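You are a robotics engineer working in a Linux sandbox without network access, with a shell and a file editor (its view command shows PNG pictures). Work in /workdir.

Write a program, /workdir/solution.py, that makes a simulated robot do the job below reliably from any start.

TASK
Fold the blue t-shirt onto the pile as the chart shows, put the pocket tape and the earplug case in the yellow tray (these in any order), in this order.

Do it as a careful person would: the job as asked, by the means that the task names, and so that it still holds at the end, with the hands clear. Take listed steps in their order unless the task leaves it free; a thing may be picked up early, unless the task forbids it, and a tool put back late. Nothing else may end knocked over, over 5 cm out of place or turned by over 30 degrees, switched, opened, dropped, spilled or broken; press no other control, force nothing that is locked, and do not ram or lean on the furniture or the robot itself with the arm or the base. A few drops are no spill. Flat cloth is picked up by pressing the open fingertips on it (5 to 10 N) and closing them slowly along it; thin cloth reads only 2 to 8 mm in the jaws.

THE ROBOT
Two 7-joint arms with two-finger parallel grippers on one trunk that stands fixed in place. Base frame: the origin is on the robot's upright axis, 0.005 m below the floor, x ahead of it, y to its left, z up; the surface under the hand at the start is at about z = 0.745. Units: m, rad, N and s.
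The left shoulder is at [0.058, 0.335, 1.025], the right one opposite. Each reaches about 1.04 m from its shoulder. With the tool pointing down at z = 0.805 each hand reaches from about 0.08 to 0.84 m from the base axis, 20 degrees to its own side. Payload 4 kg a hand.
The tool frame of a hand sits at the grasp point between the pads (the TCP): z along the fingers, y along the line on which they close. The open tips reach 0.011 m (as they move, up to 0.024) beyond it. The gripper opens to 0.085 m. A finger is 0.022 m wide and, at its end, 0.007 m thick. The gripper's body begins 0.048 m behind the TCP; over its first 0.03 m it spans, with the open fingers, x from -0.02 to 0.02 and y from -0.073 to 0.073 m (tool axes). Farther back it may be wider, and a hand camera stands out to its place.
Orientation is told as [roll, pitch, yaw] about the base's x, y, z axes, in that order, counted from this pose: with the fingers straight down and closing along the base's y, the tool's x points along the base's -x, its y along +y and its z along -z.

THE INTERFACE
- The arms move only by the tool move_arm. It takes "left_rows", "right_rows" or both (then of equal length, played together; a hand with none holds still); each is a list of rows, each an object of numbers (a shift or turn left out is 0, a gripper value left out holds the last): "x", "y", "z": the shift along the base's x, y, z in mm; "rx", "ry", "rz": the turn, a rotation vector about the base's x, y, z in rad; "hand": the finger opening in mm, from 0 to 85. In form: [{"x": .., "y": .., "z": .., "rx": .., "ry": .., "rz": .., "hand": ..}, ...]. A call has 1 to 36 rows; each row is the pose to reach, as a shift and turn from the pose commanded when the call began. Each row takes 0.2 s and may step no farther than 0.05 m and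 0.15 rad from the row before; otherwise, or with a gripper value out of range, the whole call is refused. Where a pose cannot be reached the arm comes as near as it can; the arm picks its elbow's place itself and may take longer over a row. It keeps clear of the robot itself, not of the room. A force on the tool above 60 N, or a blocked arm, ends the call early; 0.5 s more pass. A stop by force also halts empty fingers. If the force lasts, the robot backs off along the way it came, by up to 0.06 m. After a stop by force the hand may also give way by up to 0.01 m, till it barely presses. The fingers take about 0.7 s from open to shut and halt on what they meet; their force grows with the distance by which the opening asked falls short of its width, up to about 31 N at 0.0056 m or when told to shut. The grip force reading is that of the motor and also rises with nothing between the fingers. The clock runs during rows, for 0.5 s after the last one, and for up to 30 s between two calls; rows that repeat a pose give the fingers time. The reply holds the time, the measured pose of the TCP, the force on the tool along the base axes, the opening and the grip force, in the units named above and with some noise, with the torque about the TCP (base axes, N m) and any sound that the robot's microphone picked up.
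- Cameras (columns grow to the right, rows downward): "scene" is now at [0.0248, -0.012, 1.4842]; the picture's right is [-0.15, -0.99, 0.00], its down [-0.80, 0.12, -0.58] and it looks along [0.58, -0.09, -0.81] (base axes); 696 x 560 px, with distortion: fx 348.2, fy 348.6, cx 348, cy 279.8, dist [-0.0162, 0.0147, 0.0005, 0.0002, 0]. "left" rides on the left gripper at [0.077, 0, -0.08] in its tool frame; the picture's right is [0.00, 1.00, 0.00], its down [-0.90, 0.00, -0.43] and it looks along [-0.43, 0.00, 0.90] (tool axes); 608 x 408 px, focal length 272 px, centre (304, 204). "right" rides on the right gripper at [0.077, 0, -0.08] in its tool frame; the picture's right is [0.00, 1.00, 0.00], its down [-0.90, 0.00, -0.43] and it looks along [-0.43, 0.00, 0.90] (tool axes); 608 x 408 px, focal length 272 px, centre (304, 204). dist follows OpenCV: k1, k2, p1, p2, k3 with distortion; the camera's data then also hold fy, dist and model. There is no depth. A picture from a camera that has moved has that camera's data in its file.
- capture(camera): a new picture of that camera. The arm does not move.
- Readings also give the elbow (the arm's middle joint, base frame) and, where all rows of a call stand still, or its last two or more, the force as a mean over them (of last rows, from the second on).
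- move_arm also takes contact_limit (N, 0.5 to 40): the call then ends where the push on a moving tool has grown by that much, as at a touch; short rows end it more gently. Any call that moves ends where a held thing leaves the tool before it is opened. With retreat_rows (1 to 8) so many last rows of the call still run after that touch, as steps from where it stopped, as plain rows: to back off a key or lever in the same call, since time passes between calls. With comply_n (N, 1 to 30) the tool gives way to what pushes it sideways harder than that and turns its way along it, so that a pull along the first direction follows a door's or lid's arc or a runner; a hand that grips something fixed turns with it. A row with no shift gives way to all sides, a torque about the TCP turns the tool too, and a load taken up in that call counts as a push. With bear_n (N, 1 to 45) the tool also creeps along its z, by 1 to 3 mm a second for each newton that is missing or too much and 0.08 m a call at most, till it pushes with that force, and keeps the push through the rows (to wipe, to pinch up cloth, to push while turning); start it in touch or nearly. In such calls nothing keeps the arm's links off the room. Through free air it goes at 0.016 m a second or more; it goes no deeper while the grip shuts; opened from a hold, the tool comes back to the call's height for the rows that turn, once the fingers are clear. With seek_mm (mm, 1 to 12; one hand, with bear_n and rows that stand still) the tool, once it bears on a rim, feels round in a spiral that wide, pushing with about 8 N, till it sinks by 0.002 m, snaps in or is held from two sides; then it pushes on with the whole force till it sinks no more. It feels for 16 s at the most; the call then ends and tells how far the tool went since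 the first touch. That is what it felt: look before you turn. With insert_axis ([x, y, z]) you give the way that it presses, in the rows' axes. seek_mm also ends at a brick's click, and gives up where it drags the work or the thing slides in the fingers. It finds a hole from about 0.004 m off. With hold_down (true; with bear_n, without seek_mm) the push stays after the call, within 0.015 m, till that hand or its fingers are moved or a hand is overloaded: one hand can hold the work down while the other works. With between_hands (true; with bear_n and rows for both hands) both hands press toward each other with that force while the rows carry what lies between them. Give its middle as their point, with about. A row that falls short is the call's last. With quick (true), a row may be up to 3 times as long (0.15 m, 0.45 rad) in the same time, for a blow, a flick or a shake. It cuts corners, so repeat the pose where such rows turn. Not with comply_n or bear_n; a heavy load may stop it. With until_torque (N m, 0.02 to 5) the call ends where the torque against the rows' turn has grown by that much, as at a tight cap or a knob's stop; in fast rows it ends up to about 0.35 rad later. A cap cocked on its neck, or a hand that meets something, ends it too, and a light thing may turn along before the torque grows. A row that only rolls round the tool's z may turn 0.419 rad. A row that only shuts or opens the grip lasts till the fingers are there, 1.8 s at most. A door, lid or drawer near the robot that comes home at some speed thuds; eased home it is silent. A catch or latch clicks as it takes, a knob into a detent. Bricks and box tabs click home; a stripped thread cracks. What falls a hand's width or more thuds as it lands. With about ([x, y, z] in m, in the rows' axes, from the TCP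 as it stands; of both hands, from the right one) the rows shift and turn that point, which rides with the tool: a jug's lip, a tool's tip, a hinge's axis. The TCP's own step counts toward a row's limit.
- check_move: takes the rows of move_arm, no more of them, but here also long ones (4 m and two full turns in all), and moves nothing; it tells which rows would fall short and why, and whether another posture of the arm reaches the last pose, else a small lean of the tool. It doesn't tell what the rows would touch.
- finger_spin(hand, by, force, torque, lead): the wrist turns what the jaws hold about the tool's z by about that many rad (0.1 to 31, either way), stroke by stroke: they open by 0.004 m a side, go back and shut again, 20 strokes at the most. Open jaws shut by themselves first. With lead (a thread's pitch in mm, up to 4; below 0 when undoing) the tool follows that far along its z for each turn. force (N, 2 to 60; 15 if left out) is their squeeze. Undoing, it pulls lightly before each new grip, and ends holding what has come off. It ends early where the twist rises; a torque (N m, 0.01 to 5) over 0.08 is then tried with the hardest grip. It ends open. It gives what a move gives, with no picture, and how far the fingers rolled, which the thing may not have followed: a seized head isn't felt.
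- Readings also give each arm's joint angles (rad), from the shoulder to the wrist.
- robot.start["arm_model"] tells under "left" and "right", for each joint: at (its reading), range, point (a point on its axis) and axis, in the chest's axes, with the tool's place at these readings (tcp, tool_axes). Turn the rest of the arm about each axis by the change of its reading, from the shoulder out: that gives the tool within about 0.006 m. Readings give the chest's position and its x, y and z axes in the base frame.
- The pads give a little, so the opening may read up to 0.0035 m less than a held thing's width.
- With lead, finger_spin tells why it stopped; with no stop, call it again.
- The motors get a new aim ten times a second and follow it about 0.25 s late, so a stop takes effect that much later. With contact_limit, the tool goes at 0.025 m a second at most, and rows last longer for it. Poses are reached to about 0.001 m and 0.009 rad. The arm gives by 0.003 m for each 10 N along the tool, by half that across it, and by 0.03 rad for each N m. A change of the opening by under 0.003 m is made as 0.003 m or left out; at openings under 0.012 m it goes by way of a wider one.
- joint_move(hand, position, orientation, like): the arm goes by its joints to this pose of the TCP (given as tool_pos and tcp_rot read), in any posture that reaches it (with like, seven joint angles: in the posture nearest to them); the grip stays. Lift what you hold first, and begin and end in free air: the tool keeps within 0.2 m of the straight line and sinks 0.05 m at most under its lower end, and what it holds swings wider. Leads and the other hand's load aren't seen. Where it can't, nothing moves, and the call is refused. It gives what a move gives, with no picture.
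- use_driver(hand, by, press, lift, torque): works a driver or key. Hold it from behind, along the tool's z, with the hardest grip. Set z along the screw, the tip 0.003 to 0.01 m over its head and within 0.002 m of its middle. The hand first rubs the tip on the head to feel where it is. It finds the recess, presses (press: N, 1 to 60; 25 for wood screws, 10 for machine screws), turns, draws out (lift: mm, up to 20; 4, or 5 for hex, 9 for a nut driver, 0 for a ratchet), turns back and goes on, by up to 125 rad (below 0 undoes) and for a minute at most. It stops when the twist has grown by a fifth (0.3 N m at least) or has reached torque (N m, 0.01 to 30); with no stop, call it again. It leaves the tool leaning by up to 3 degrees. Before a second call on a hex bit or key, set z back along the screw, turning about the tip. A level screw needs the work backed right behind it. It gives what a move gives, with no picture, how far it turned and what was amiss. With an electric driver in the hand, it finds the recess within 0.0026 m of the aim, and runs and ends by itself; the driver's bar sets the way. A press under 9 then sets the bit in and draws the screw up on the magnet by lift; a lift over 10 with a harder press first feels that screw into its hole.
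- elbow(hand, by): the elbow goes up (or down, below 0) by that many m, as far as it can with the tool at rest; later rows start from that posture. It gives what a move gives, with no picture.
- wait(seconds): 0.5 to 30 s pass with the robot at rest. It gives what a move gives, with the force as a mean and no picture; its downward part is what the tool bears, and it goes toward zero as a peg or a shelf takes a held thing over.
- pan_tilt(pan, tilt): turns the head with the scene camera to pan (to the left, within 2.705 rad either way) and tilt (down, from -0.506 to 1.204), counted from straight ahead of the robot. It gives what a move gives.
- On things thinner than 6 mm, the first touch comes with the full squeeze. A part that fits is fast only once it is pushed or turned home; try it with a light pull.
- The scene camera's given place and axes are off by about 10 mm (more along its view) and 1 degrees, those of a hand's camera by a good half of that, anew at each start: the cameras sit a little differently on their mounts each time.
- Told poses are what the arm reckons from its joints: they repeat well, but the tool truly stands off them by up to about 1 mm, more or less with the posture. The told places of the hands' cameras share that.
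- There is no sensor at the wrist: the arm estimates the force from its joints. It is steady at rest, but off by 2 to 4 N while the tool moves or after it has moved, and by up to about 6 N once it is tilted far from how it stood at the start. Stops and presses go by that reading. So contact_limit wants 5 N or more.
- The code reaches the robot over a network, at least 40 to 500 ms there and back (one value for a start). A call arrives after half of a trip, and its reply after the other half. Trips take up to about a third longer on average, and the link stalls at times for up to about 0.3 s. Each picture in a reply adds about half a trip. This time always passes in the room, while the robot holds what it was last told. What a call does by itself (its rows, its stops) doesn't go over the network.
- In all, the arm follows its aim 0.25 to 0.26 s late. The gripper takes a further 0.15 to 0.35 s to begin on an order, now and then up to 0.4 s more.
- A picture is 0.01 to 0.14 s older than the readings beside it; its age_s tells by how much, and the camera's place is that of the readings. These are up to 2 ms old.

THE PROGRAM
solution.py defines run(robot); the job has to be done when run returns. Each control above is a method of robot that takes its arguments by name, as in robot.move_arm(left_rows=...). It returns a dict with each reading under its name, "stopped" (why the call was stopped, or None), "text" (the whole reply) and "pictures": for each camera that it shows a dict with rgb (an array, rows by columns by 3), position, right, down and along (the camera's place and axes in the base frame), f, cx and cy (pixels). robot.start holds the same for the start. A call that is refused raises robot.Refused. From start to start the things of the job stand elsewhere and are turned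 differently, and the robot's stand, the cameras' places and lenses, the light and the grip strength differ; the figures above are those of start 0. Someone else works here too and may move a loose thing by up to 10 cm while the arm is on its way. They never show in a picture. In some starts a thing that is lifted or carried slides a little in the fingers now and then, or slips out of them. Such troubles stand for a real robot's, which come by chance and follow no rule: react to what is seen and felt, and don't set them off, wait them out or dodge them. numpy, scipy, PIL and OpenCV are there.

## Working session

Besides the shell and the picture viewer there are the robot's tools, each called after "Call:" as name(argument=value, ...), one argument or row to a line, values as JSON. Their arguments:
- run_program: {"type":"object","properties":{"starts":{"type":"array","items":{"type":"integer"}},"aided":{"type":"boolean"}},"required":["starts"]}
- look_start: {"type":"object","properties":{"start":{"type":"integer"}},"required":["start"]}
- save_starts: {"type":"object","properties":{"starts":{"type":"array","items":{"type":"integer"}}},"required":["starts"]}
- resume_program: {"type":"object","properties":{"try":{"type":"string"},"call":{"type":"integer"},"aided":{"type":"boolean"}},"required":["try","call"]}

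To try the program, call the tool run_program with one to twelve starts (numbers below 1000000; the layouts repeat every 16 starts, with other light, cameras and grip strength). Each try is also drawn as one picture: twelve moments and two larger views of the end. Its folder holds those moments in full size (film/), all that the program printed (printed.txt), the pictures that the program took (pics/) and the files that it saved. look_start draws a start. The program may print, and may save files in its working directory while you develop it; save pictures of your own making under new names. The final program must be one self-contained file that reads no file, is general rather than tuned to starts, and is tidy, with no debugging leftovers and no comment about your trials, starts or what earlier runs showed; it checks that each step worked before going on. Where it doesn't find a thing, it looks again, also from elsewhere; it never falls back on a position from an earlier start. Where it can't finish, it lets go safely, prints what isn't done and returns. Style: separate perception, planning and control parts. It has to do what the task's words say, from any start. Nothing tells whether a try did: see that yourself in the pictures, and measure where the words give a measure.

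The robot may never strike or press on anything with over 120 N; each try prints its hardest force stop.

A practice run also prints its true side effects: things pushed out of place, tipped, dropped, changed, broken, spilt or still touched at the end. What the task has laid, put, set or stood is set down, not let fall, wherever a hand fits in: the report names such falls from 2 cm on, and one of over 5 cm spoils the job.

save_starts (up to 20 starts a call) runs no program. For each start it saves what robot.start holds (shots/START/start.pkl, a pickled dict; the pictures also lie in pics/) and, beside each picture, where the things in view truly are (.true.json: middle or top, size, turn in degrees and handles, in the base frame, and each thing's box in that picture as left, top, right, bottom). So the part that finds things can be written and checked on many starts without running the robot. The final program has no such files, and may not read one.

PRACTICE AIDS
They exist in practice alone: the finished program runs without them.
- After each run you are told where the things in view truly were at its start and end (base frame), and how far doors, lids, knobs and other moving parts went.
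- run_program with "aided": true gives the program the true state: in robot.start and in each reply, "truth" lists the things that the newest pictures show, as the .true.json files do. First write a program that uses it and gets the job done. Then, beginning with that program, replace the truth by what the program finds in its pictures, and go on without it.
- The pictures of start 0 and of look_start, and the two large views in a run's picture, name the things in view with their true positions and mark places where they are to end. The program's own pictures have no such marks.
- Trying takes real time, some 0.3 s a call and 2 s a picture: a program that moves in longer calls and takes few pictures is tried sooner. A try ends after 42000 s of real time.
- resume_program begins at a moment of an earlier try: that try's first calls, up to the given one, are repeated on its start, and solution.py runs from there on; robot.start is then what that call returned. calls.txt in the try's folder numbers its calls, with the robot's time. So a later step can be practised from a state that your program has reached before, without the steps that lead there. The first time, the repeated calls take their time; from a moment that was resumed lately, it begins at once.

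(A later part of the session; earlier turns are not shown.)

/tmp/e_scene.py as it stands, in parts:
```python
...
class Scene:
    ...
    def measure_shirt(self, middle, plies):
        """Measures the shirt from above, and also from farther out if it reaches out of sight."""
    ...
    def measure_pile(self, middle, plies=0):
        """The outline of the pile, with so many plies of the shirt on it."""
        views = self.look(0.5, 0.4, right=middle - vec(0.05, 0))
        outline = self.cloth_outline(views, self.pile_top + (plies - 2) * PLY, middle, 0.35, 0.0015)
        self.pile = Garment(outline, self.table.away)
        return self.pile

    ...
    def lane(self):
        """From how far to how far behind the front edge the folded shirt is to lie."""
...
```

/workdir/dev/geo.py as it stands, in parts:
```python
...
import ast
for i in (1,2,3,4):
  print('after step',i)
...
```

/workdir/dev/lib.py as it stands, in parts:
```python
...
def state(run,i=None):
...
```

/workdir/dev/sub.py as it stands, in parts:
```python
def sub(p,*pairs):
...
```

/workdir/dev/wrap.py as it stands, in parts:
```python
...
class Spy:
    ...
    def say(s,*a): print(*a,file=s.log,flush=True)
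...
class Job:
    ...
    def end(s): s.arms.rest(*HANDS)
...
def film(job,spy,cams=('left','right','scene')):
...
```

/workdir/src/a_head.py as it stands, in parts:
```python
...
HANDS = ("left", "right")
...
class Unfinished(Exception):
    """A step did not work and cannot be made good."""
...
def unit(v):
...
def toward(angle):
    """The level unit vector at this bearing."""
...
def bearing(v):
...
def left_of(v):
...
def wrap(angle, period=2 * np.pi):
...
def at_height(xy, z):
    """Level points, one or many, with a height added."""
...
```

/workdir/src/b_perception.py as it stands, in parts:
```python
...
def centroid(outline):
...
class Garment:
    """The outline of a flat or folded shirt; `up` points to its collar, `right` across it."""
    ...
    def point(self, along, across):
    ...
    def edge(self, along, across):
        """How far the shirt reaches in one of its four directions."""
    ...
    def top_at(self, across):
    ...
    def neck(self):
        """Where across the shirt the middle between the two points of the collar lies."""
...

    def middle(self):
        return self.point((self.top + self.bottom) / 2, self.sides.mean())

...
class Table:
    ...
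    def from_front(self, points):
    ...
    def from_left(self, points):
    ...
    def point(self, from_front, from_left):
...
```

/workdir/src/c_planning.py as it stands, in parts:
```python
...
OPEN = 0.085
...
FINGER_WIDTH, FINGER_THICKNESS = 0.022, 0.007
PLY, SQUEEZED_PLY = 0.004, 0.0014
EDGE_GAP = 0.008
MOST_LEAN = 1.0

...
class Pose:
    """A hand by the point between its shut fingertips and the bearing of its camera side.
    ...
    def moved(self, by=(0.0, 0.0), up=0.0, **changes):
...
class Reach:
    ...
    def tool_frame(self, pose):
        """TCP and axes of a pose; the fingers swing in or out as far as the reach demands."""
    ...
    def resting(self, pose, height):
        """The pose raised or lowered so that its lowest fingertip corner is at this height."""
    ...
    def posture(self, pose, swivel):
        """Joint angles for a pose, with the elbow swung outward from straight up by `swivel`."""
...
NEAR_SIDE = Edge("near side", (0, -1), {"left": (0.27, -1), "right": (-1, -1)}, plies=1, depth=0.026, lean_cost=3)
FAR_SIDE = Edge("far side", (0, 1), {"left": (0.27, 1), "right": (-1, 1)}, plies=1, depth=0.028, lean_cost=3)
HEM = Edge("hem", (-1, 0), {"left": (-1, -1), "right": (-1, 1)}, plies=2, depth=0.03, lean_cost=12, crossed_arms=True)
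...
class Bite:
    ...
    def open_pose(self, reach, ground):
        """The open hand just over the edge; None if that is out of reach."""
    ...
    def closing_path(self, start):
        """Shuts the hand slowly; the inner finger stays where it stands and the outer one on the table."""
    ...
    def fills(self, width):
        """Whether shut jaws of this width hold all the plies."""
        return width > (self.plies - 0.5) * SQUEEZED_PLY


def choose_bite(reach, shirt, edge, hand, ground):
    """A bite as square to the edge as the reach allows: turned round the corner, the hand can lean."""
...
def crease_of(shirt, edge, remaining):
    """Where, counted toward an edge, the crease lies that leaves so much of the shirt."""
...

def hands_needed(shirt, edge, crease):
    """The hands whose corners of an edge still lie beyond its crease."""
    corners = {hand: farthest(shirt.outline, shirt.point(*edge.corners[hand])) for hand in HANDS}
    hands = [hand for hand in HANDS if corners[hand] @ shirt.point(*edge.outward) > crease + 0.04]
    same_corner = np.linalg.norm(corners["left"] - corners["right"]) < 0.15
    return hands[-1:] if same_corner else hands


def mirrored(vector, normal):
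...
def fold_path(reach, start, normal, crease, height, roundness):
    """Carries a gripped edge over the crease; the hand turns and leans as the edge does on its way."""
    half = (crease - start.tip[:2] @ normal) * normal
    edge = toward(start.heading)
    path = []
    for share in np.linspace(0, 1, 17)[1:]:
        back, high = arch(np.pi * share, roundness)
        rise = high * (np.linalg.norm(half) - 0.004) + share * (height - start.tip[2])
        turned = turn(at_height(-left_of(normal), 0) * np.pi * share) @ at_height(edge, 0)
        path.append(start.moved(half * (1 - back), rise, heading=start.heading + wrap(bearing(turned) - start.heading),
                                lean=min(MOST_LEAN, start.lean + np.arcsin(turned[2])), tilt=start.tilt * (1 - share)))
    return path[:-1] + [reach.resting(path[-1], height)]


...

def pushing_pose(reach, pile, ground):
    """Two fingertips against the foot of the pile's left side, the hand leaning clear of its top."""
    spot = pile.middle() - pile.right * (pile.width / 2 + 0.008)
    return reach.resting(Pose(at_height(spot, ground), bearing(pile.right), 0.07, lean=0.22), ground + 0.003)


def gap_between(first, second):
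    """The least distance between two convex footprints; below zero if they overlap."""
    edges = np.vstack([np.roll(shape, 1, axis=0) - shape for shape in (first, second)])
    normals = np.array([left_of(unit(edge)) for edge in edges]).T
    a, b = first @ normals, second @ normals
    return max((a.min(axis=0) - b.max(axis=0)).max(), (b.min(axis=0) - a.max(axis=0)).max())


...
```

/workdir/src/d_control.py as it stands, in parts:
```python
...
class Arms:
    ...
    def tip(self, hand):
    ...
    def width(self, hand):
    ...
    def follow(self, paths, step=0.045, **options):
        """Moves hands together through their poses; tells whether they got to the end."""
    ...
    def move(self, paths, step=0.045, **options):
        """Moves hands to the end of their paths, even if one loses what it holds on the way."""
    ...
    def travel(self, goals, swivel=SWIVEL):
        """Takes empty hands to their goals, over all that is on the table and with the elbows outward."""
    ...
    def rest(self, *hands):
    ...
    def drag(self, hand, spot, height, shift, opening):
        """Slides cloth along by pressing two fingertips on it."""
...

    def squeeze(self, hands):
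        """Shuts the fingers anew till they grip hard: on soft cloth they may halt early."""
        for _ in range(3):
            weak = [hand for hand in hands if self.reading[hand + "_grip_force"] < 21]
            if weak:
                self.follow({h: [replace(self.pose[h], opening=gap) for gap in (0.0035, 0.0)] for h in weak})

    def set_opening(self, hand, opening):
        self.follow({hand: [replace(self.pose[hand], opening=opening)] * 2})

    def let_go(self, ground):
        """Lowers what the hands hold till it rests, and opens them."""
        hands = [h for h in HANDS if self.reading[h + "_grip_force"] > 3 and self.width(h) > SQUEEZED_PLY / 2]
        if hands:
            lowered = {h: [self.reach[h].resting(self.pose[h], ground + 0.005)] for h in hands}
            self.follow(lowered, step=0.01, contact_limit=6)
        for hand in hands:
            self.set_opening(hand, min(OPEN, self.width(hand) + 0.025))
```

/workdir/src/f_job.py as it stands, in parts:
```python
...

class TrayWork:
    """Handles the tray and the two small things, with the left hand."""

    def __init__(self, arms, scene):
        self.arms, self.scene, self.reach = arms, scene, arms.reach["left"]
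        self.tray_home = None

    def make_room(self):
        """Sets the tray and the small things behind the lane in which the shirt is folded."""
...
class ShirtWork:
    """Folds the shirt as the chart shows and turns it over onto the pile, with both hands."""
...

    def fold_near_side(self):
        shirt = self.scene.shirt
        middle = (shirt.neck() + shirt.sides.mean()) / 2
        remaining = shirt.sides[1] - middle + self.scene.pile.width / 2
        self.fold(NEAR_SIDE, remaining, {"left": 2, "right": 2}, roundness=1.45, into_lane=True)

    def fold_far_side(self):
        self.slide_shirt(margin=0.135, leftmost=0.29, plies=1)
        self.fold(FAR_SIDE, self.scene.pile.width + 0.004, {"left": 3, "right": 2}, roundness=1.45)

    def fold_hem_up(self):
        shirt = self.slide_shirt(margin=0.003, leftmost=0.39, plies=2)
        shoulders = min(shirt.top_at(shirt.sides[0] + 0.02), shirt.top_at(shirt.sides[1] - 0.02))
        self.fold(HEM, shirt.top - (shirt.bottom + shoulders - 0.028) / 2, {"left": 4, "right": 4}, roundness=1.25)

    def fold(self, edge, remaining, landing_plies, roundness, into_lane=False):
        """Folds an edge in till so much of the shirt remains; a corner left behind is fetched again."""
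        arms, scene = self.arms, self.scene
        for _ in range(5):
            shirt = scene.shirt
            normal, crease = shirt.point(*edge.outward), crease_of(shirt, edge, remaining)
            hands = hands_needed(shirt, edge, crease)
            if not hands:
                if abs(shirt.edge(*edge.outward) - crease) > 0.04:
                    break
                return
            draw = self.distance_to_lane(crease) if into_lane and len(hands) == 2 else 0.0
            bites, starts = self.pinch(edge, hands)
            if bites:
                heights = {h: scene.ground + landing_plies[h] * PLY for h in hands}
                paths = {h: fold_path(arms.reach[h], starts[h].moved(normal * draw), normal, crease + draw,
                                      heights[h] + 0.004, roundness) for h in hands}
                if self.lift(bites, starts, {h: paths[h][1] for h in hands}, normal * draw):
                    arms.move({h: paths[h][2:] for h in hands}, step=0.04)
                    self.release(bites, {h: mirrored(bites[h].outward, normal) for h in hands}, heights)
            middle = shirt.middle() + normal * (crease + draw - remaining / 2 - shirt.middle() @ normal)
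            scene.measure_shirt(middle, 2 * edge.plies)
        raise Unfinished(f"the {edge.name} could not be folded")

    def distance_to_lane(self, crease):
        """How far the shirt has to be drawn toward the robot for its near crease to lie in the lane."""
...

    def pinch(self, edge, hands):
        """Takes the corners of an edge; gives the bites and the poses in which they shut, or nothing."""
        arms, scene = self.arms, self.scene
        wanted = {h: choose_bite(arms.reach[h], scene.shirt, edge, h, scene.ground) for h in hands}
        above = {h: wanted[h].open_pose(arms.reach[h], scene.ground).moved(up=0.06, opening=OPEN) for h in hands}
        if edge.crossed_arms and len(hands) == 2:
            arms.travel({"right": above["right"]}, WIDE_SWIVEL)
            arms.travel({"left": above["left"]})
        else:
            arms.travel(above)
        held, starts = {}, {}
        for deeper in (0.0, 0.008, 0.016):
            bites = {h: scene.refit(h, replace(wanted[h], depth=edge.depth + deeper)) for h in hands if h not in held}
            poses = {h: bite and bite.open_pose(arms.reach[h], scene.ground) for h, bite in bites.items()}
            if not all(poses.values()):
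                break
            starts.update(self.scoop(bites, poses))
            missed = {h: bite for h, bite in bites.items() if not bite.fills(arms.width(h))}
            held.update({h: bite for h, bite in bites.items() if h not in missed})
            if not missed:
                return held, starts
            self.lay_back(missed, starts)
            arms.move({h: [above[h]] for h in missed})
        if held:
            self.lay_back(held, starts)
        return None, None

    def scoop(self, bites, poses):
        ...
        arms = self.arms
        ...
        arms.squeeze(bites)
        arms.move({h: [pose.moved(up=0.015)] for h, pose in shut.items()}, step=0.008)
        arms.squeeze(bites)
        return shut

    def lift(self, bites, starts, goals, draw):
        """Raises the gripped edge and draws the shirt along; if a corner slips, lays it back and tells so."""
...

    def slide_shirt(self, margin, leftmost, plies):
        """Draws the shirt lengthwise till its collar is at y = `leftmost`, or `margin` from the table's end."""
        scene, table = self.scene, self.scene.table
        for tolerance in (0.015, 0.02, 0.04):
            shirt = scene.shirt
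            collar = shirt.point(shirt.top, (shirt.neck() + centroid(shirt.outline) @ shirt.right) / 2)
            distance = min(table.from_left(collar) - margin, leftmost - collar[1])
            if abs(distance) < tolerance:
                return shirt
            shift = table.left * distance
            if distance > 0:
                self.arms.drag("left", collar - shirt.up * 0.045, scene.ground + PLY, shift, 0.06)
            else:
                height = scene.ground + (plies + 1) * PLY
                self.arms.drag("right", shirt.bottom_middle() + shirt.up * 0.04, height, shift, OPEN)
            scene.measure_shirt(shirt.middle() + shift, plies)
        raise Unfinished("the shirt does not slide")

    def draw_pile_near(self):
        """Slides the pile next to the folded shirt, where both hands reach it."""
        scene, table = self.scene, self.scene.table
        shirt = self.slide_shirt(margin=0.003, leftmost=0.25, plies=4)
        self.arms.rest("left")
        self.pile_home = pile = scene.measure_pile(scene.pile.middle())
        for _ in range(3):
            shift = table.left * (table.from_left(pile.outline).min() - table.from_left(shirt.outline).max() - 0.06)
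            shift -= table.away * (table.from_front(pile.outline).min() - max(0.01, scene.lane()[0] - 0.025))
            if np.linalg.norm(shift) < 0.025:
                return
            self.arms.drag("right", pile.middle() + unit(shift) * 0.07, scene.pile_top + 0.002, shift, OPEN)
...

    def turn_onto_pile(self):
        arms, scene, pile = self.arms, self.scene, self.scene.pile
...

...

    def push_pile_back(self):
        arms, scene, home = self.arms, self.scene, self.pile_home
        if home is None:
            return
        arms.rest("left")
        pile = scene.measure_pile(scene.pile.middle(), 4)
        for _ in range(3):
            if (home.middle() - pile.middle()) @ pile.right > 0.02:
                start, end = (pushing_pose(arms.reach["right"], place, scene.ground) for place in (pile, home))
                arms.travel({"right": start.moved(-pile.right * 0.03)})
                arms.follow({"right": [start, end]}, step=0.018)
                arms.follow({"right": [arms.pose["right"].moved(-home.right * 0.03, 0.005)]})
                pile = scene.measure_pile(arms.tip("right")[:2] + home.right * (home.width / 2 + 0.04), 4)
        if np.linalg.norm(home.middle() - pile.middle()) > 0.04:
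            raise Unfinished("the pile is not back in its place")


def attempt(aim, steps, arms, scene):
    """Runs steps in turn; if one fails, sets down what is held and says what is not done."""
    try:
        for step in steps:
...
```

View /tmp/a.png

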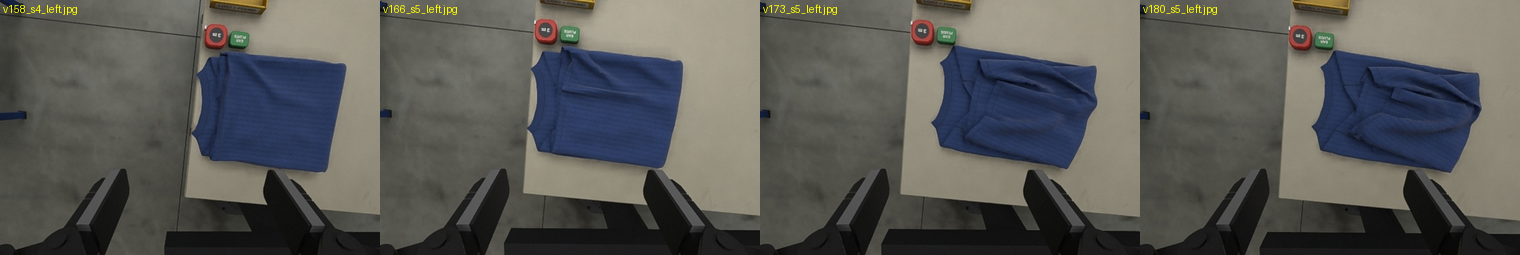

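```bash
cd /workdir && sed -i 's/^for i in (1,2,3,4):/for i in map(int,sys.argv[2]):/' dev/geo.py && python3 dev/geo.py 022 5; python3 dev/pinches.py 022 2>&1 | cut -c1-200 | head -30
```

```text
after step 5
  48 dir 90.6 L 0.368 own [[-46, 25], [-42, -60], [-127, 63], [-133, -107]] sides hem [-142, 134] mid [-146, 137] top [-134, 136] neck seen 3
  49 dir 82.8 L 0.355 own [[-35, 15], [-37, -89], [-127, 54], [-133, -114]] sides hem [-148, 127] mid [-148, 126] top [-145, 118] neck seen -3
  52 dir 92.4 L 0.372 own [[-36, 28], [-43, -71], [-126, 49], [-142, -106]] sides hem [-150, 122] mid [-147, 119] top [-146, 117] neck seen 1
  53 dir 94.5 L 0.364 own [[-22, 26], [-65, -124], [-123, 43], [-149, -129]] sides hem [-173, 110] mid [-176, 115] top [-166, 114] neck seen 4
  57 dir 95.5 L 0.356 own [[-25, 0], [-31, -67], [-126, 45], [-131, -121]] sides hem [-157, 115] mid [-157, 119] top [-150, 117] neck seen -2
  58 dir 92.9 L 0.354 own [[-9, 28], [-29, -61], [-124, 55], [-134, -105]] sides hem [-147, 126] mid [-152, 127] top [-143, 126] neck seen -1
  59 dir 87.3 L 0.363 own [[-36, 19], [-56, -113], [-129, 54], [-137, -113]] sides hem [-154, 126] mid [-157, 123] top [-152, 122] neck seen -2
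  61 dir 91.5 L 0.358 own [[-36, 19], [-49, -74], [-131, 68], [-133, -99]] sides hem [-134, 137] mid [-136, 136] top [-132, 134] neck seen 4
  62 dir 89.8 L 0.360 own [[-34, 21], [-53, -115], [-133, 40], [-136, -120]] sides hem [-159, 123] mid [-165, 117] top [-156, 112] neck seen -3
  63 dir 91.8 L 0.374 own [[-36, 26], [-55, -102], [-127, 56], [-142, -107]] sides hem [-147, 126] mid [-146, 126] top [-147, 125] neck seen 1
022_start48 s2 73 dt 2.1 l dz 0.2 2.5/10 > 2.0/38 > 2.0/38 > 2.0/39 | r dz 0.5 2.0/39 > 2.0/39 > 2.0/39 |
022_start48 s3 105 dt 2.3 l dz 0.2 3.2/11 > 2.7/39 > 2.7/39 > 2.7/38 | r dz 0.6 2.5/39 > 2.0/39 > 2.0/39 |
022_start48 s4 141 dt 1.7 l dz 0.0 4.5/6 > 4.5/6 > 4.5/5 > 4.5/5 | r dz 1.1 4.7/7 > 4.5/6 > 4.5/7 > 4.5/6 |
022_start48 s6 195 dt 3.8 l dz 13.7 7.3/26 > 5.3/39 > 5.3/39 > 4.5/39 | r dz 14.7 9.2/38 > 8.5/35 > 8.5/36 > 8.5/34 |
022_start49 s2 71 dt 2.5 l dz 0.3 2.3/22 > 2.1/22 > 2.1/22 | r dz 0.2 2.1/15 > 1.6/44 > 1.6/44 > 1.6/44 |
022_start49 s3 103 dt 2.7 l dz -0.2 3.9/9 > 2.9/44 > 2.9/44 > 2.9/44 | r dz 0.8 3.1/9 > 2.3/44 > 2.3/44 > 2.3/44 |
022_start49 s4 130 dt 2.1 l dz 1.0 3.9/14 > 3.1/44 > 3.1/44 > 3.1/43 | r dz 2.1 3.9/28 > 3.6/44 > 3.6/44 |
022_start49 s6 173 dt 3.8 l dz 14.9 8.3/43 > 7.5/39 > 7.3/38 > 7.3/38 | r dz 15.3 8.3/44 > 7.5/42 > 7.5/41 > 7.3/40 |
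022_start52 s2 71 dt 1.7 l dz 0.4 2.9/6 > 2.5/21 > 2.5/20 > 2.5/21 | r dz 0.5 2.9/5 > 2.5/20 > 2.5/21 |
022_start52 s3 111 dt 1.8 l dz 0.2 3.6/4 > 2.9/21 > 2.9/21 | r dz 0.5 1.4/21 > 2.9/3 > 1.4/20 > 2.2/21 |
022_start52 s4 145 dt 2.4 l dz 1.2 2.9/21 > 2.9/21 | r dz 1.6 4.0/21 > 4.0/21 > 4.0/21 |
022_start52 s6 193 dt 4.0 l dz 12.2 6.5/17 > 6.5/16 > 6.5/16 > 6.5/16 | r dz 13.5 10.8/19 > 10.4/18 > 10.4/18 > 10.4/18 |
022_start53 s2 70 dt 2.1 l dz 0.3 2.0/30 > 2.0/29 > 2.0/29 > 2.0/29 | r dz 0.7 1.6/35 > 1.2/34 > 1.2/33 > 1.2/33 |
022_start53 s3 102 dt 2.8 l dz 0.2 2.0/42 > 2.0/42 > 2.0/42 | r dz 0.5 3.2/6 > 2.4/39 > 2.4/39 > 2.4/39 |
022_start53 s4 129 dt 2.8 l dz 0.4 2.4/42 > 2.4/42 > 2.4/42 > 2.4/42 | r dz 1.4 3.2/42 > 3.2/42 > 3.2/42 > 3.2/41 |
022_start53 s6 171 dt 3.8 l dz 15.5 8.8/42 > 8.0/41 > 7.6/40 > 7.6/39 | r dz 14.2 8.8/42 > 8.4/41 > 8.0/42 > 7.6/40 |
022_start54 s2 71 dt 1.8 l dz 0.2 2.4/10 > 2.4/24 > 1.9/25 > 1.9/25 | r dz 0.7 3.1/6 > 2.9/24 > 2.4/25 > 2.4/25 |
022_start54 s3 104 dt 2.2 l dz 0.7 4.8/4 > 4.8/2 > 4.3/3 > 4.8/3 | r dz 0.3 3.1/4 > 2.4/24 |
022_start56 s2 81 dt 2.2 l dz 0.0 2.4/25 > 2.0/25 > 2.0/25 > 2.4/25 | r dz 0.6 2.0/22 > 2.0/21 > 2.0/22 > 2.0/22 |
022_start56 s3 112 dt 2.0 l dz 0.5 4.0/8 > 2.9/30 > 2.9/30 > 2.9/30 | r dz 0.9 2.4/10 > 2.4/32 > 2.4/32 > 2.4/32 |
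022_start56 s4 148 dt 2.5 l dz 0.1 4.0/8 > 2.9/32 > 2.9/32 | r dz 1.6 3.5/10 > 4.4/3 > 3.3/32 > 3.3/31 |
022_start57 s2 71 dt 2.6 l dz 0.2 2.0/27 > 2.0/27 > 2.0/27 > 2.0/27 | r dz 0.2 2.4/28 > 2.4/28 > 2.4/28 > 2.4/28 |
022_start57 s3 105 dt 2.2 l dz 0.0 3.2/9 > 2.7/39 > 2.7/39 > 2.7/38 | r dz 0.2 3.6/9 > 2.7/38 > 2.4/39 > 2.4/39 |
022_start57 s4 135 dt 2.8 l dz 0.8 4.4/13 > 4.0/14 > 3.6/38 > 3.6/39 | r dz 0.9 4.0/38 > 4.0/39 |
022_start57 s6 180 dt 4.6 l dz 14.2 8.4/38 > 7.6/35 > 7.6/35 > 7.6/35 | r dz 12.2 8.8/38 > 8.4/39 > 8.4/39 > 7.6/38 |
022_start58 s2 71 dt 2.2 l dz 0.1 1.9/34 > 1.9/33 > 1.9/33 | r dz 0.3 2.9/6 > 2.4/34 > 1.9/34 > 1.9/33 |
022_start58 s3 104 dt 1.9 l dz 0.4 3.6/8 > 2.9/34 > 2.9/34 | r dz 0.8 1.7/2 > 0.0/33 > 0.0/27 > 0.0/27 |
022_start58 s3 115 dt 2.0 r dz 2.2 2.4/34 > 2.4/34 > 2.4/34 > 2.4/34 |
022_start58 s4 143 dt 1.8 l dz 1.2 5.3/4 > 3.1/34 > 3.1/33 > 3.1/34 | r dz 1.1 7.7/9 > 3.6/34 > 3.6/34 > 3.6/34 |
022_start58 s6 188 dt 4.8 l dz 13.7 10.1/30 > 9.1/27 > 8.9/27 > 8.4/26 | r dz 13.8 8.9/34 > 7.9/32 > 7.7/32 > 7.7/31 |
```

```bash
cd /workdir && cat > /tmp/e.py <<'E'
exec(open('/workdir/dev/sub.py').read())
sub('c_planning.py',
("PLY, SQUEEZED_PLY = 0.004, 0.0014\n","PLY = 0.004\nLEAST_GRIP = {1: 0.0007, 2: 0.0021, 4: 0.0067}  # width of the shut jaws, by the plies in them\n"),
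("return width > (self.plies - 0.5) * SQUEEZED_PLY","return width > LEAST_GRIP[self.plies]"),
('''def hands_needed(shirt, edge, crease):
    """The hands whose corners of an edge still lie beyond its crease."""
''','''def hands_needed(shirt, edge, remaining):
    """The hands whose corners of an edge still lie beyond its crease."""
    crease = crease_of(shirt, edge, remaining)
'''),
("    path = []\n    for share in np.linspace(0, 1, 17)[1:]:","    path = [start.moved(up=0.022)]\n    for share in np.linspace(0, 1, 17)[1:]:"),
(("def pushing_pose","def gap_between"),'''def plan_push(reach, pile, home, ground):
    """One stretch of the pile's way home: the hand's poses, and where the pile's middle will be.

    Two fingertips push its foot on a line through its middle, so that it turns only with the hand."""
    way = home.middle() - pile.middle()
    inward, depth = max((pile.right, pile.width), (pile.up, pile.length), key=lambda side: side[0] @ way)
    slant = np.clip(wrap(bearing(way) - bearing(inward)), -0.5, 0.5)
    direction = toward(bearing(inward) + slant)
    distance = np.clip(way @ direction, 0.001, 0.19)
    swing = np.clip(wrap(bearing(home.up) - bearing(pile.up)), -0.7 * distance, 0.7 * distance)
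    aside = -depth / 2 * np.tan(slant) - 0.014 * swing / distance

    def pose(share, gap):
        heading = bearing(inward) + swing * share
        spot = pile.middle() + direction * distance * share
        spot += left_of(toward(heading)) * aside - toward(heading) * (depth / 2 + gap)
        return reach.resting(Pose(at_height(spot, ground), heading, 0.08, lean=0.22), ground + 0.003)
    return [pose(0, 0.04), pose(0, 0.008), pose(1, 0.008), pose(1, 0.04)], pile.middle() + direction * distance


'''))
sub('d_control.py',
(("    def squeeze","    def set_opening"),'''    def squeeze(self, hands):
        """Shuts the fingers anew till they grip hard: on soft cloth they may halt early."""
        for eased in (0.0035, 0.0065, 0.0035):
            weak = [hand for hand in hands if self.reading[hand + "_grip_force"] < 15]
            if weak:
                self.follow({h: [replace(self.pose[h], opening=gap) for gap in (eased, 0.0)] for h in weak})

'''),
("self.width(h) > SQUEEZED_PLY / 2]","self.width(h) > LEAST_GRIP[1]]"))
sub('e_scene.py',("self.pile = Garment(outline, self.table.away)","self.pile = Garment(outline, self.pile.up if self.pile else self.table.away)"))
sub('b_perception.py',('''    def middle(self):
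        return self.point(''','''    def collar(self):
        return self.point(self.top, self.neck())

    def middle(self):
        return self.point('''))
sub('f_job.py',
(("    def fold_near_side","    def pinch"),'''    def fold_near_side(self):
        """The near side goes in; on the way the shirt is drawn toward the robot, into the lane."""
        scene, flat = self.scene, self.scene.shirt
        remaining = flat.sides[1] - (flat.neck() + flat.sides.mean()) / 2 + scene.pile.width / 2 - SAG

        def prepare():
            shirt = scene.shirt
            ends = np.array([shirt.point(along, shirt.sides[1] - remaining) for along in (shirt.bottom, shirt.top)])
            return scene.table.from_front(ends).min() - scene.lane()[0]
        self.fold(NEAR_SIDE, remaining, prepare, {"left": 2, "right": 2}, roundness=1.45, drawn_at=2)

    def fold_far_side(self):
        def prepare():
            self.slide_shirt(margin=0.135, leftmost=0.29, plies=1)
            return 0.0
        self.fold(FAR_SIDE, self.scene.pile.width + PLY, prepare, {"left": 3, "right": 2}, roundness=1.45, drawn_at=2)

    def fold_hem_up(self):
        """The shirt goes left for the left hand to reach its hem, then right for the right one to reach its collar."""
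        scene, strip = self.scene, self.scene.shirt
        shoulders = min(strip.top_at(strip.sides[0] + 0.02), strip.top_at(strip.sides[1] - 0.02))

        def prepare():
            self.slide_shirt(margin=0.003, leftmost=0.39, plies=2)
            return scene.shirt.collar()[1] - 0.25
        remaining = strip.top - (strip.bottom + shoulders - HEM_SETBACK) / 2
        self.fold(HEM, remaining, prepare, dict.fromkeys(HANDS, HEM_LANDING), roundness=1.25, drawn_at=0)

    def fold(self, edge, remaining, prepare, landing_plies, roundness, drawn_at):
        """Folds an edge in till so much of the shirt remains; a corner left behind is fetched again.

        `prepare` brings the edge within reach and tells how far to draw the shirt by it, which
        is done at the station `drawn_at` of the path."""
        arms, scene = self.arms, self.scene
        for _ in range(5):
            hands = hands_needed(scene.shirt, edge, remaining)
            if not hands:
                if abs(scene.shirt.edge(*edge.outward) - crease_of(scene.shirt, edge, remaining)) > 0.04:
                    break
                return
            draw = max(0.0, prepare()) if len(hands) == 2 else 0.0
            shirt = scene.shirt
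            normal, crease = shirt.point(*edge.outward), crease_of(shirt, edge, remaining) + draw
            bites, starts = self.pinch(edge, hands)
            if bites:
                heights = {h: scene.ground + landing_plies[h] * PLY for h in hands}
                paths = {h: fold_path(arms.reach[h], starts[h].moved(normal * draw), normal, crease,
                                      heights[h] + PLY, roundness) for h in hands}
                if self.lift(bites, starts, {h: paths[h][drawn_at] for h in hands}, normal * draw):
                    arms.move({h: paths[h][drawn_at + 1:] for h in hands}, step=0.04)
                    self.release(bites, {h: mirrored(bites[h].outward, normal) for h in hands}, heights)
            middle = shirt.middle() + normal * (crease - remaining / 2 - shirt.middle() @ normal)
            scene.measure_shirt(middle, 2 * edge.plies)
        raise Unfinished(f"the {edge.name} could not be folded")

'''),
("        arms.move({h: [pose.moved(up=0.015)]","        arms.follow({h: [pose.moved(up=0.015)]"),
(("    def slide_shirt","    def turn_onto_pile"),'''    def slide_shirt(self, margin, leftmost, plies):
        """Draws the shirt left by its collar till that is at y = `leftmost`, or `margin` from the table's end."""
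        scene, table = self.scene, self.scene.table
        for tolerance in (0.015, 0.02, 0.03, 0.04):
            shirt = scene.shirt
            distance = min(table.from_left(shirt.collar()) - margin, leftmost - shirt.collar()[1])
            if distance < tolerance:
                return
            spot = shirt.point(shirt.top - 0.045, (shirt.neck() + centroid(shirt.outline) @ shirt.right) / 2)
            self.arms.drag("left", spot, scene.ground + PLY, table.left * distance, 0.06)
            scene.measure_shirt(shirt.middle() + table.left * distance, plies)
        raise Unfinished("the shirt does not slide")

    def draw_pile_near(self):
        """Slides the pile next to the folded shirt, where both hands reach it."""
        scene, table = self.scene, self.scene.table
        self.arms.rest("left")
        self.pile_home = pile = scene.measure_pile(scene.pile.middle())
        beside, front = table.from_left(scene.shirt.outline).max() + 0.06, max(0.01, scene.lane()[0] - 0.025)
        for _ in range(4):
            shift = table.left * (table.from_left(pile.outline).min() - beside)
            shift -= table.away * (table.from_front(pile.outline).min() - front)
            if np.linalg.norm(shift) < 0.025:
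                return
            self.arms.drag("right", pile.middle() + unit(shift) * 0.07, scene.pile_top + 0.002, shift, OPEN)
            pile = scene.measure_pile(pile.middle() + shift)
        raise Unfinished("the pile does not slide")

'''),
(("    def push_pile_back","def attempt"),'''    def push_pile_back(self):
        """Pushes the pile to where it stood, stretch by stretch, looking at it after each."""
        arms, scene, home = self.arms, self.scene, self.pile_home
        if home is None:
            return
        arms.rest("left")
        middle = scene.pile.middle()
        for tolerance in (0.02,) * 5 + (0.03, 0.04, 0.04):
            pile = scene.measure_pile(middle, 4)
            if np.linalg.norm(home.middle() - pile.middle()) < tolerance and pile.up @ home.up > np.cos(0.4):
                return
            (start, *push), pushed = plan_push(arms.reach["right"], pile, home, scene.ground)
            arms.travel({"right": start.moved(up=0.08)})
            if arms.follow({"right": [start]}, step=0.005, contact_limit=8):
                arms.follow({"right": push}, step=0.018)
                middle = pushed
        raise Unfinished("the pile is not back in its place")


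'''),
("class TrayWork:","SAG = 0.012  # what a side fold loses because the drawn edge hangs slack\nHEM_SETBACK = 0.028  # the hem creeps forward by this much when the shirt is turned over\nHEM_LANDING = 4\n\n\nclass TrayWork:"))
E
python3 /tmp/e.py && cat > dev/h_film.py <<'E'
def hook(job,spy):
    def shot(name,cams=('left','right')):
        tag=spy.tag; spy.tag='f'+tag[1:]+name; film(job,spy,cams); spy.tag=tag
        t=spy.truth.get('blue t-shirt')
        if t and name=='land': spy.say('LAND',tag,t['own_corners'],t['neck'])
    scoop,release=ShirtWork.scoop,ShirtWork.release
    def s(self,*a):
        r=scoop(self,*a); shot('scoop'); return r
    def rel(self,*a):
        if spy.tag in('s4','s6'): shot('land')
        return release(self,*a)
    ShirtWork.scoop,ShirtWork.release=s,rel
    variant(job,spy,int(round(spy.start['left_tool_pos'][0]*1e4+spy.start['right_tool_pos'][1]*1e4)))
def variant(job,spy,k): pass
E
cat > dev/h_x.py <<'E'
def variant(job,spy,k):
    global HEM_LANDING
    HEM_LANDING=(4,5.5)[k%2]; spy.say('VARIANT',HEM_LANDING); print('VARIANT',HEM_LANDING)
E
python3 dev/build.py dev 0 10 - dev/h_film.py dev/h_scan.py dev/h_x.py; cat > /tmp/p.py <<'E'
exec(open('/workdir/dev/lib.py').read())
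for st in (49,58,61,63,53):
    j=state(f'022_start{st}',7); r=j.arms.reach['right']
    ps,m=plan_push(r,j.scene.pile,j.work.pile_home,j.scene.ground); print(st,j.scene.pile.middle(),m,[(p.tip,round(p.heading,2)) for p in ps[1:3]])
    j=state(f'022_start{st}',4); s=j.scene; sh=s.shirt
    d=min(s.table.from_left(sh.collar())-0.003,0.39-sh.collar()[1]); sh=Garment(sh.outline+s.table.left*d,sh.up); draw=sh.collar()[1]-0.25
    for h in HANDS:
        r=j.arms.reach[h]; b=choose_bite(r,sh,HEM,h,s.ground); p=b.closing_path(b.open_pose(r,s.ground))[-1]
        path=fold_path(r,p.moved(-sh.up*draw),-sh.up,crease_of(sh,HEM,0.375)+draw,s.ground+0.02,1.25)
        print('   ',h,'draw %.3f'%draw,[(q.tip.round(2).tolist(),r.tool_frame(q)[1][:,2].round(2).tolist()) for q in (path[0],path[-1])],r.posture(path[0],0.6).round(1))
E
python3 /tmp/p.py
```

```text
49 [ 0.523 -0.332] [ 0.528 -0.521] [(array([ 0.518, -0.178,  0.737]), np.float64(-1.83)), (array([ 0.515, -0.368,  0.737]), np.float64(-1.78))]
    left draw 0.140 [([0.37, -0.39, 0.77], [0.17, -0.15, -0.97]), ([0.43, 0.17, 0.76], [0.0, -0.0, -1.0])] [ 1.1  1.3 -0.6  0.5  0.7  1.3 -1.3]
    right draw 0.140 [([0.6, -0.41, 0.77], [0.02, 0.22, -0.98]), ([0.66, 0.15, 0.76], [0.12, 0.1, -0.99])] [-0.7  1.  -0.7  1.4  0.5  0.9 -0.2]
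58 [ 0.57  -0.323] [ 0.592 -0.512] [(array([ 0.551, -0.165,  0.734]), np.float64(-1.84)), (array([ 0.566, -0.354,  0.734]), np.float64(-1.79))]
    left draw 0.140 [([0.44, -0.43, 0.77], [0.37, -0.26, -0.89]), ([0.43, 0.17, 0.76], [0.14, 0.07, -0.99])] [ 1.1  1.4 -0.6  0.5  1.   1.1 -1. ]
    right draw 0.140 [([0.64, -0.42, 0.77], [-0.0, 0.22, -0.98]), ([0.63, 0.17, 0.76], [0.1, 0.09, -0.99])] [-0.6  1.1 -0.7  1.2  0.4  1.1 -0. ]
61 [ 0.538 -0.35 ] [ 0.552 -0.539] [(array([ 0.527, -0.193,  0.733]), np.float64(-1.9)), (array([ 0.534, -0.383,  0.733]), np.float64(-1.86))]
    left draw 0.140 [([0.4, -0.42, 0.76], [0.31, -0.22, -0.92]), ([0.41, 0.18, 0.76], [0.12, 0.03, -0.99])] [ 1.1  1.3 -0.6  0.5  0.9  1.1 -1.1]
    right draw 0.140 [([0.6, -0.42, 0.76], [0.0, 0.22, -0.98]), ([0.62, 0.17, 0.76], [0.07, 0.06, -1.0])] [-0.7  1.  -0.7  1.4  0.5  1.  -0.1]
63 [ 0.526 -0.351] [ 0.557 -0.538] [(array([ 0.492, -0.209,  0.726]), np.float64(-1.31)), (array([ 0.506, -0.402,  0.726]), np.float64(-1.19))]
    left draw 0.140 [([0.41, -0.44, 0.76], [0.34, -0.27, -0.9]), ([0.38, 0.18, 0.75], [0.12, 0.06, -0.99])] [ 1.1  1.4 -0.6  0.5  0.9  1.1 -1. ]
    right draw 0.140 [([0.63, -0.43, 0.76], [-0.01, 0.22, -0.98]), ([0.61, 0.18, 0.75], [0.09, 0.08, -0.99])] [-0.6  1.1 -0.7  1.2  0.4  1.1  0. ]
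53 [ 0.532 -0.352] [ 0.519 -0.542] [(array([ 0.542, -0.196,  0.733]), np.float64(-1.37)), (array([ 0.531, -0.386,  0.733]), np.float64(-1.38))]
    left draw 0.107 [([0.43, -0.43, 0.77], [0.37, -0.26, -0.89]), ([0.4, 0.17, 0.76], [0.13, 0.12, -0.98])] [ 1.1  1.4 -0.6  0.5  1.   1.1 -0.8]
    right draw 0.107 [([0.66, -0.41, 0.76], [-0.01, 0.22, -0.98]), ([0.63, 0.17, 0.76], [0.11, 0.1, -0.99])] [-0.5  1.1 -0.7  1.1  0.4  1.2  0. ]
```

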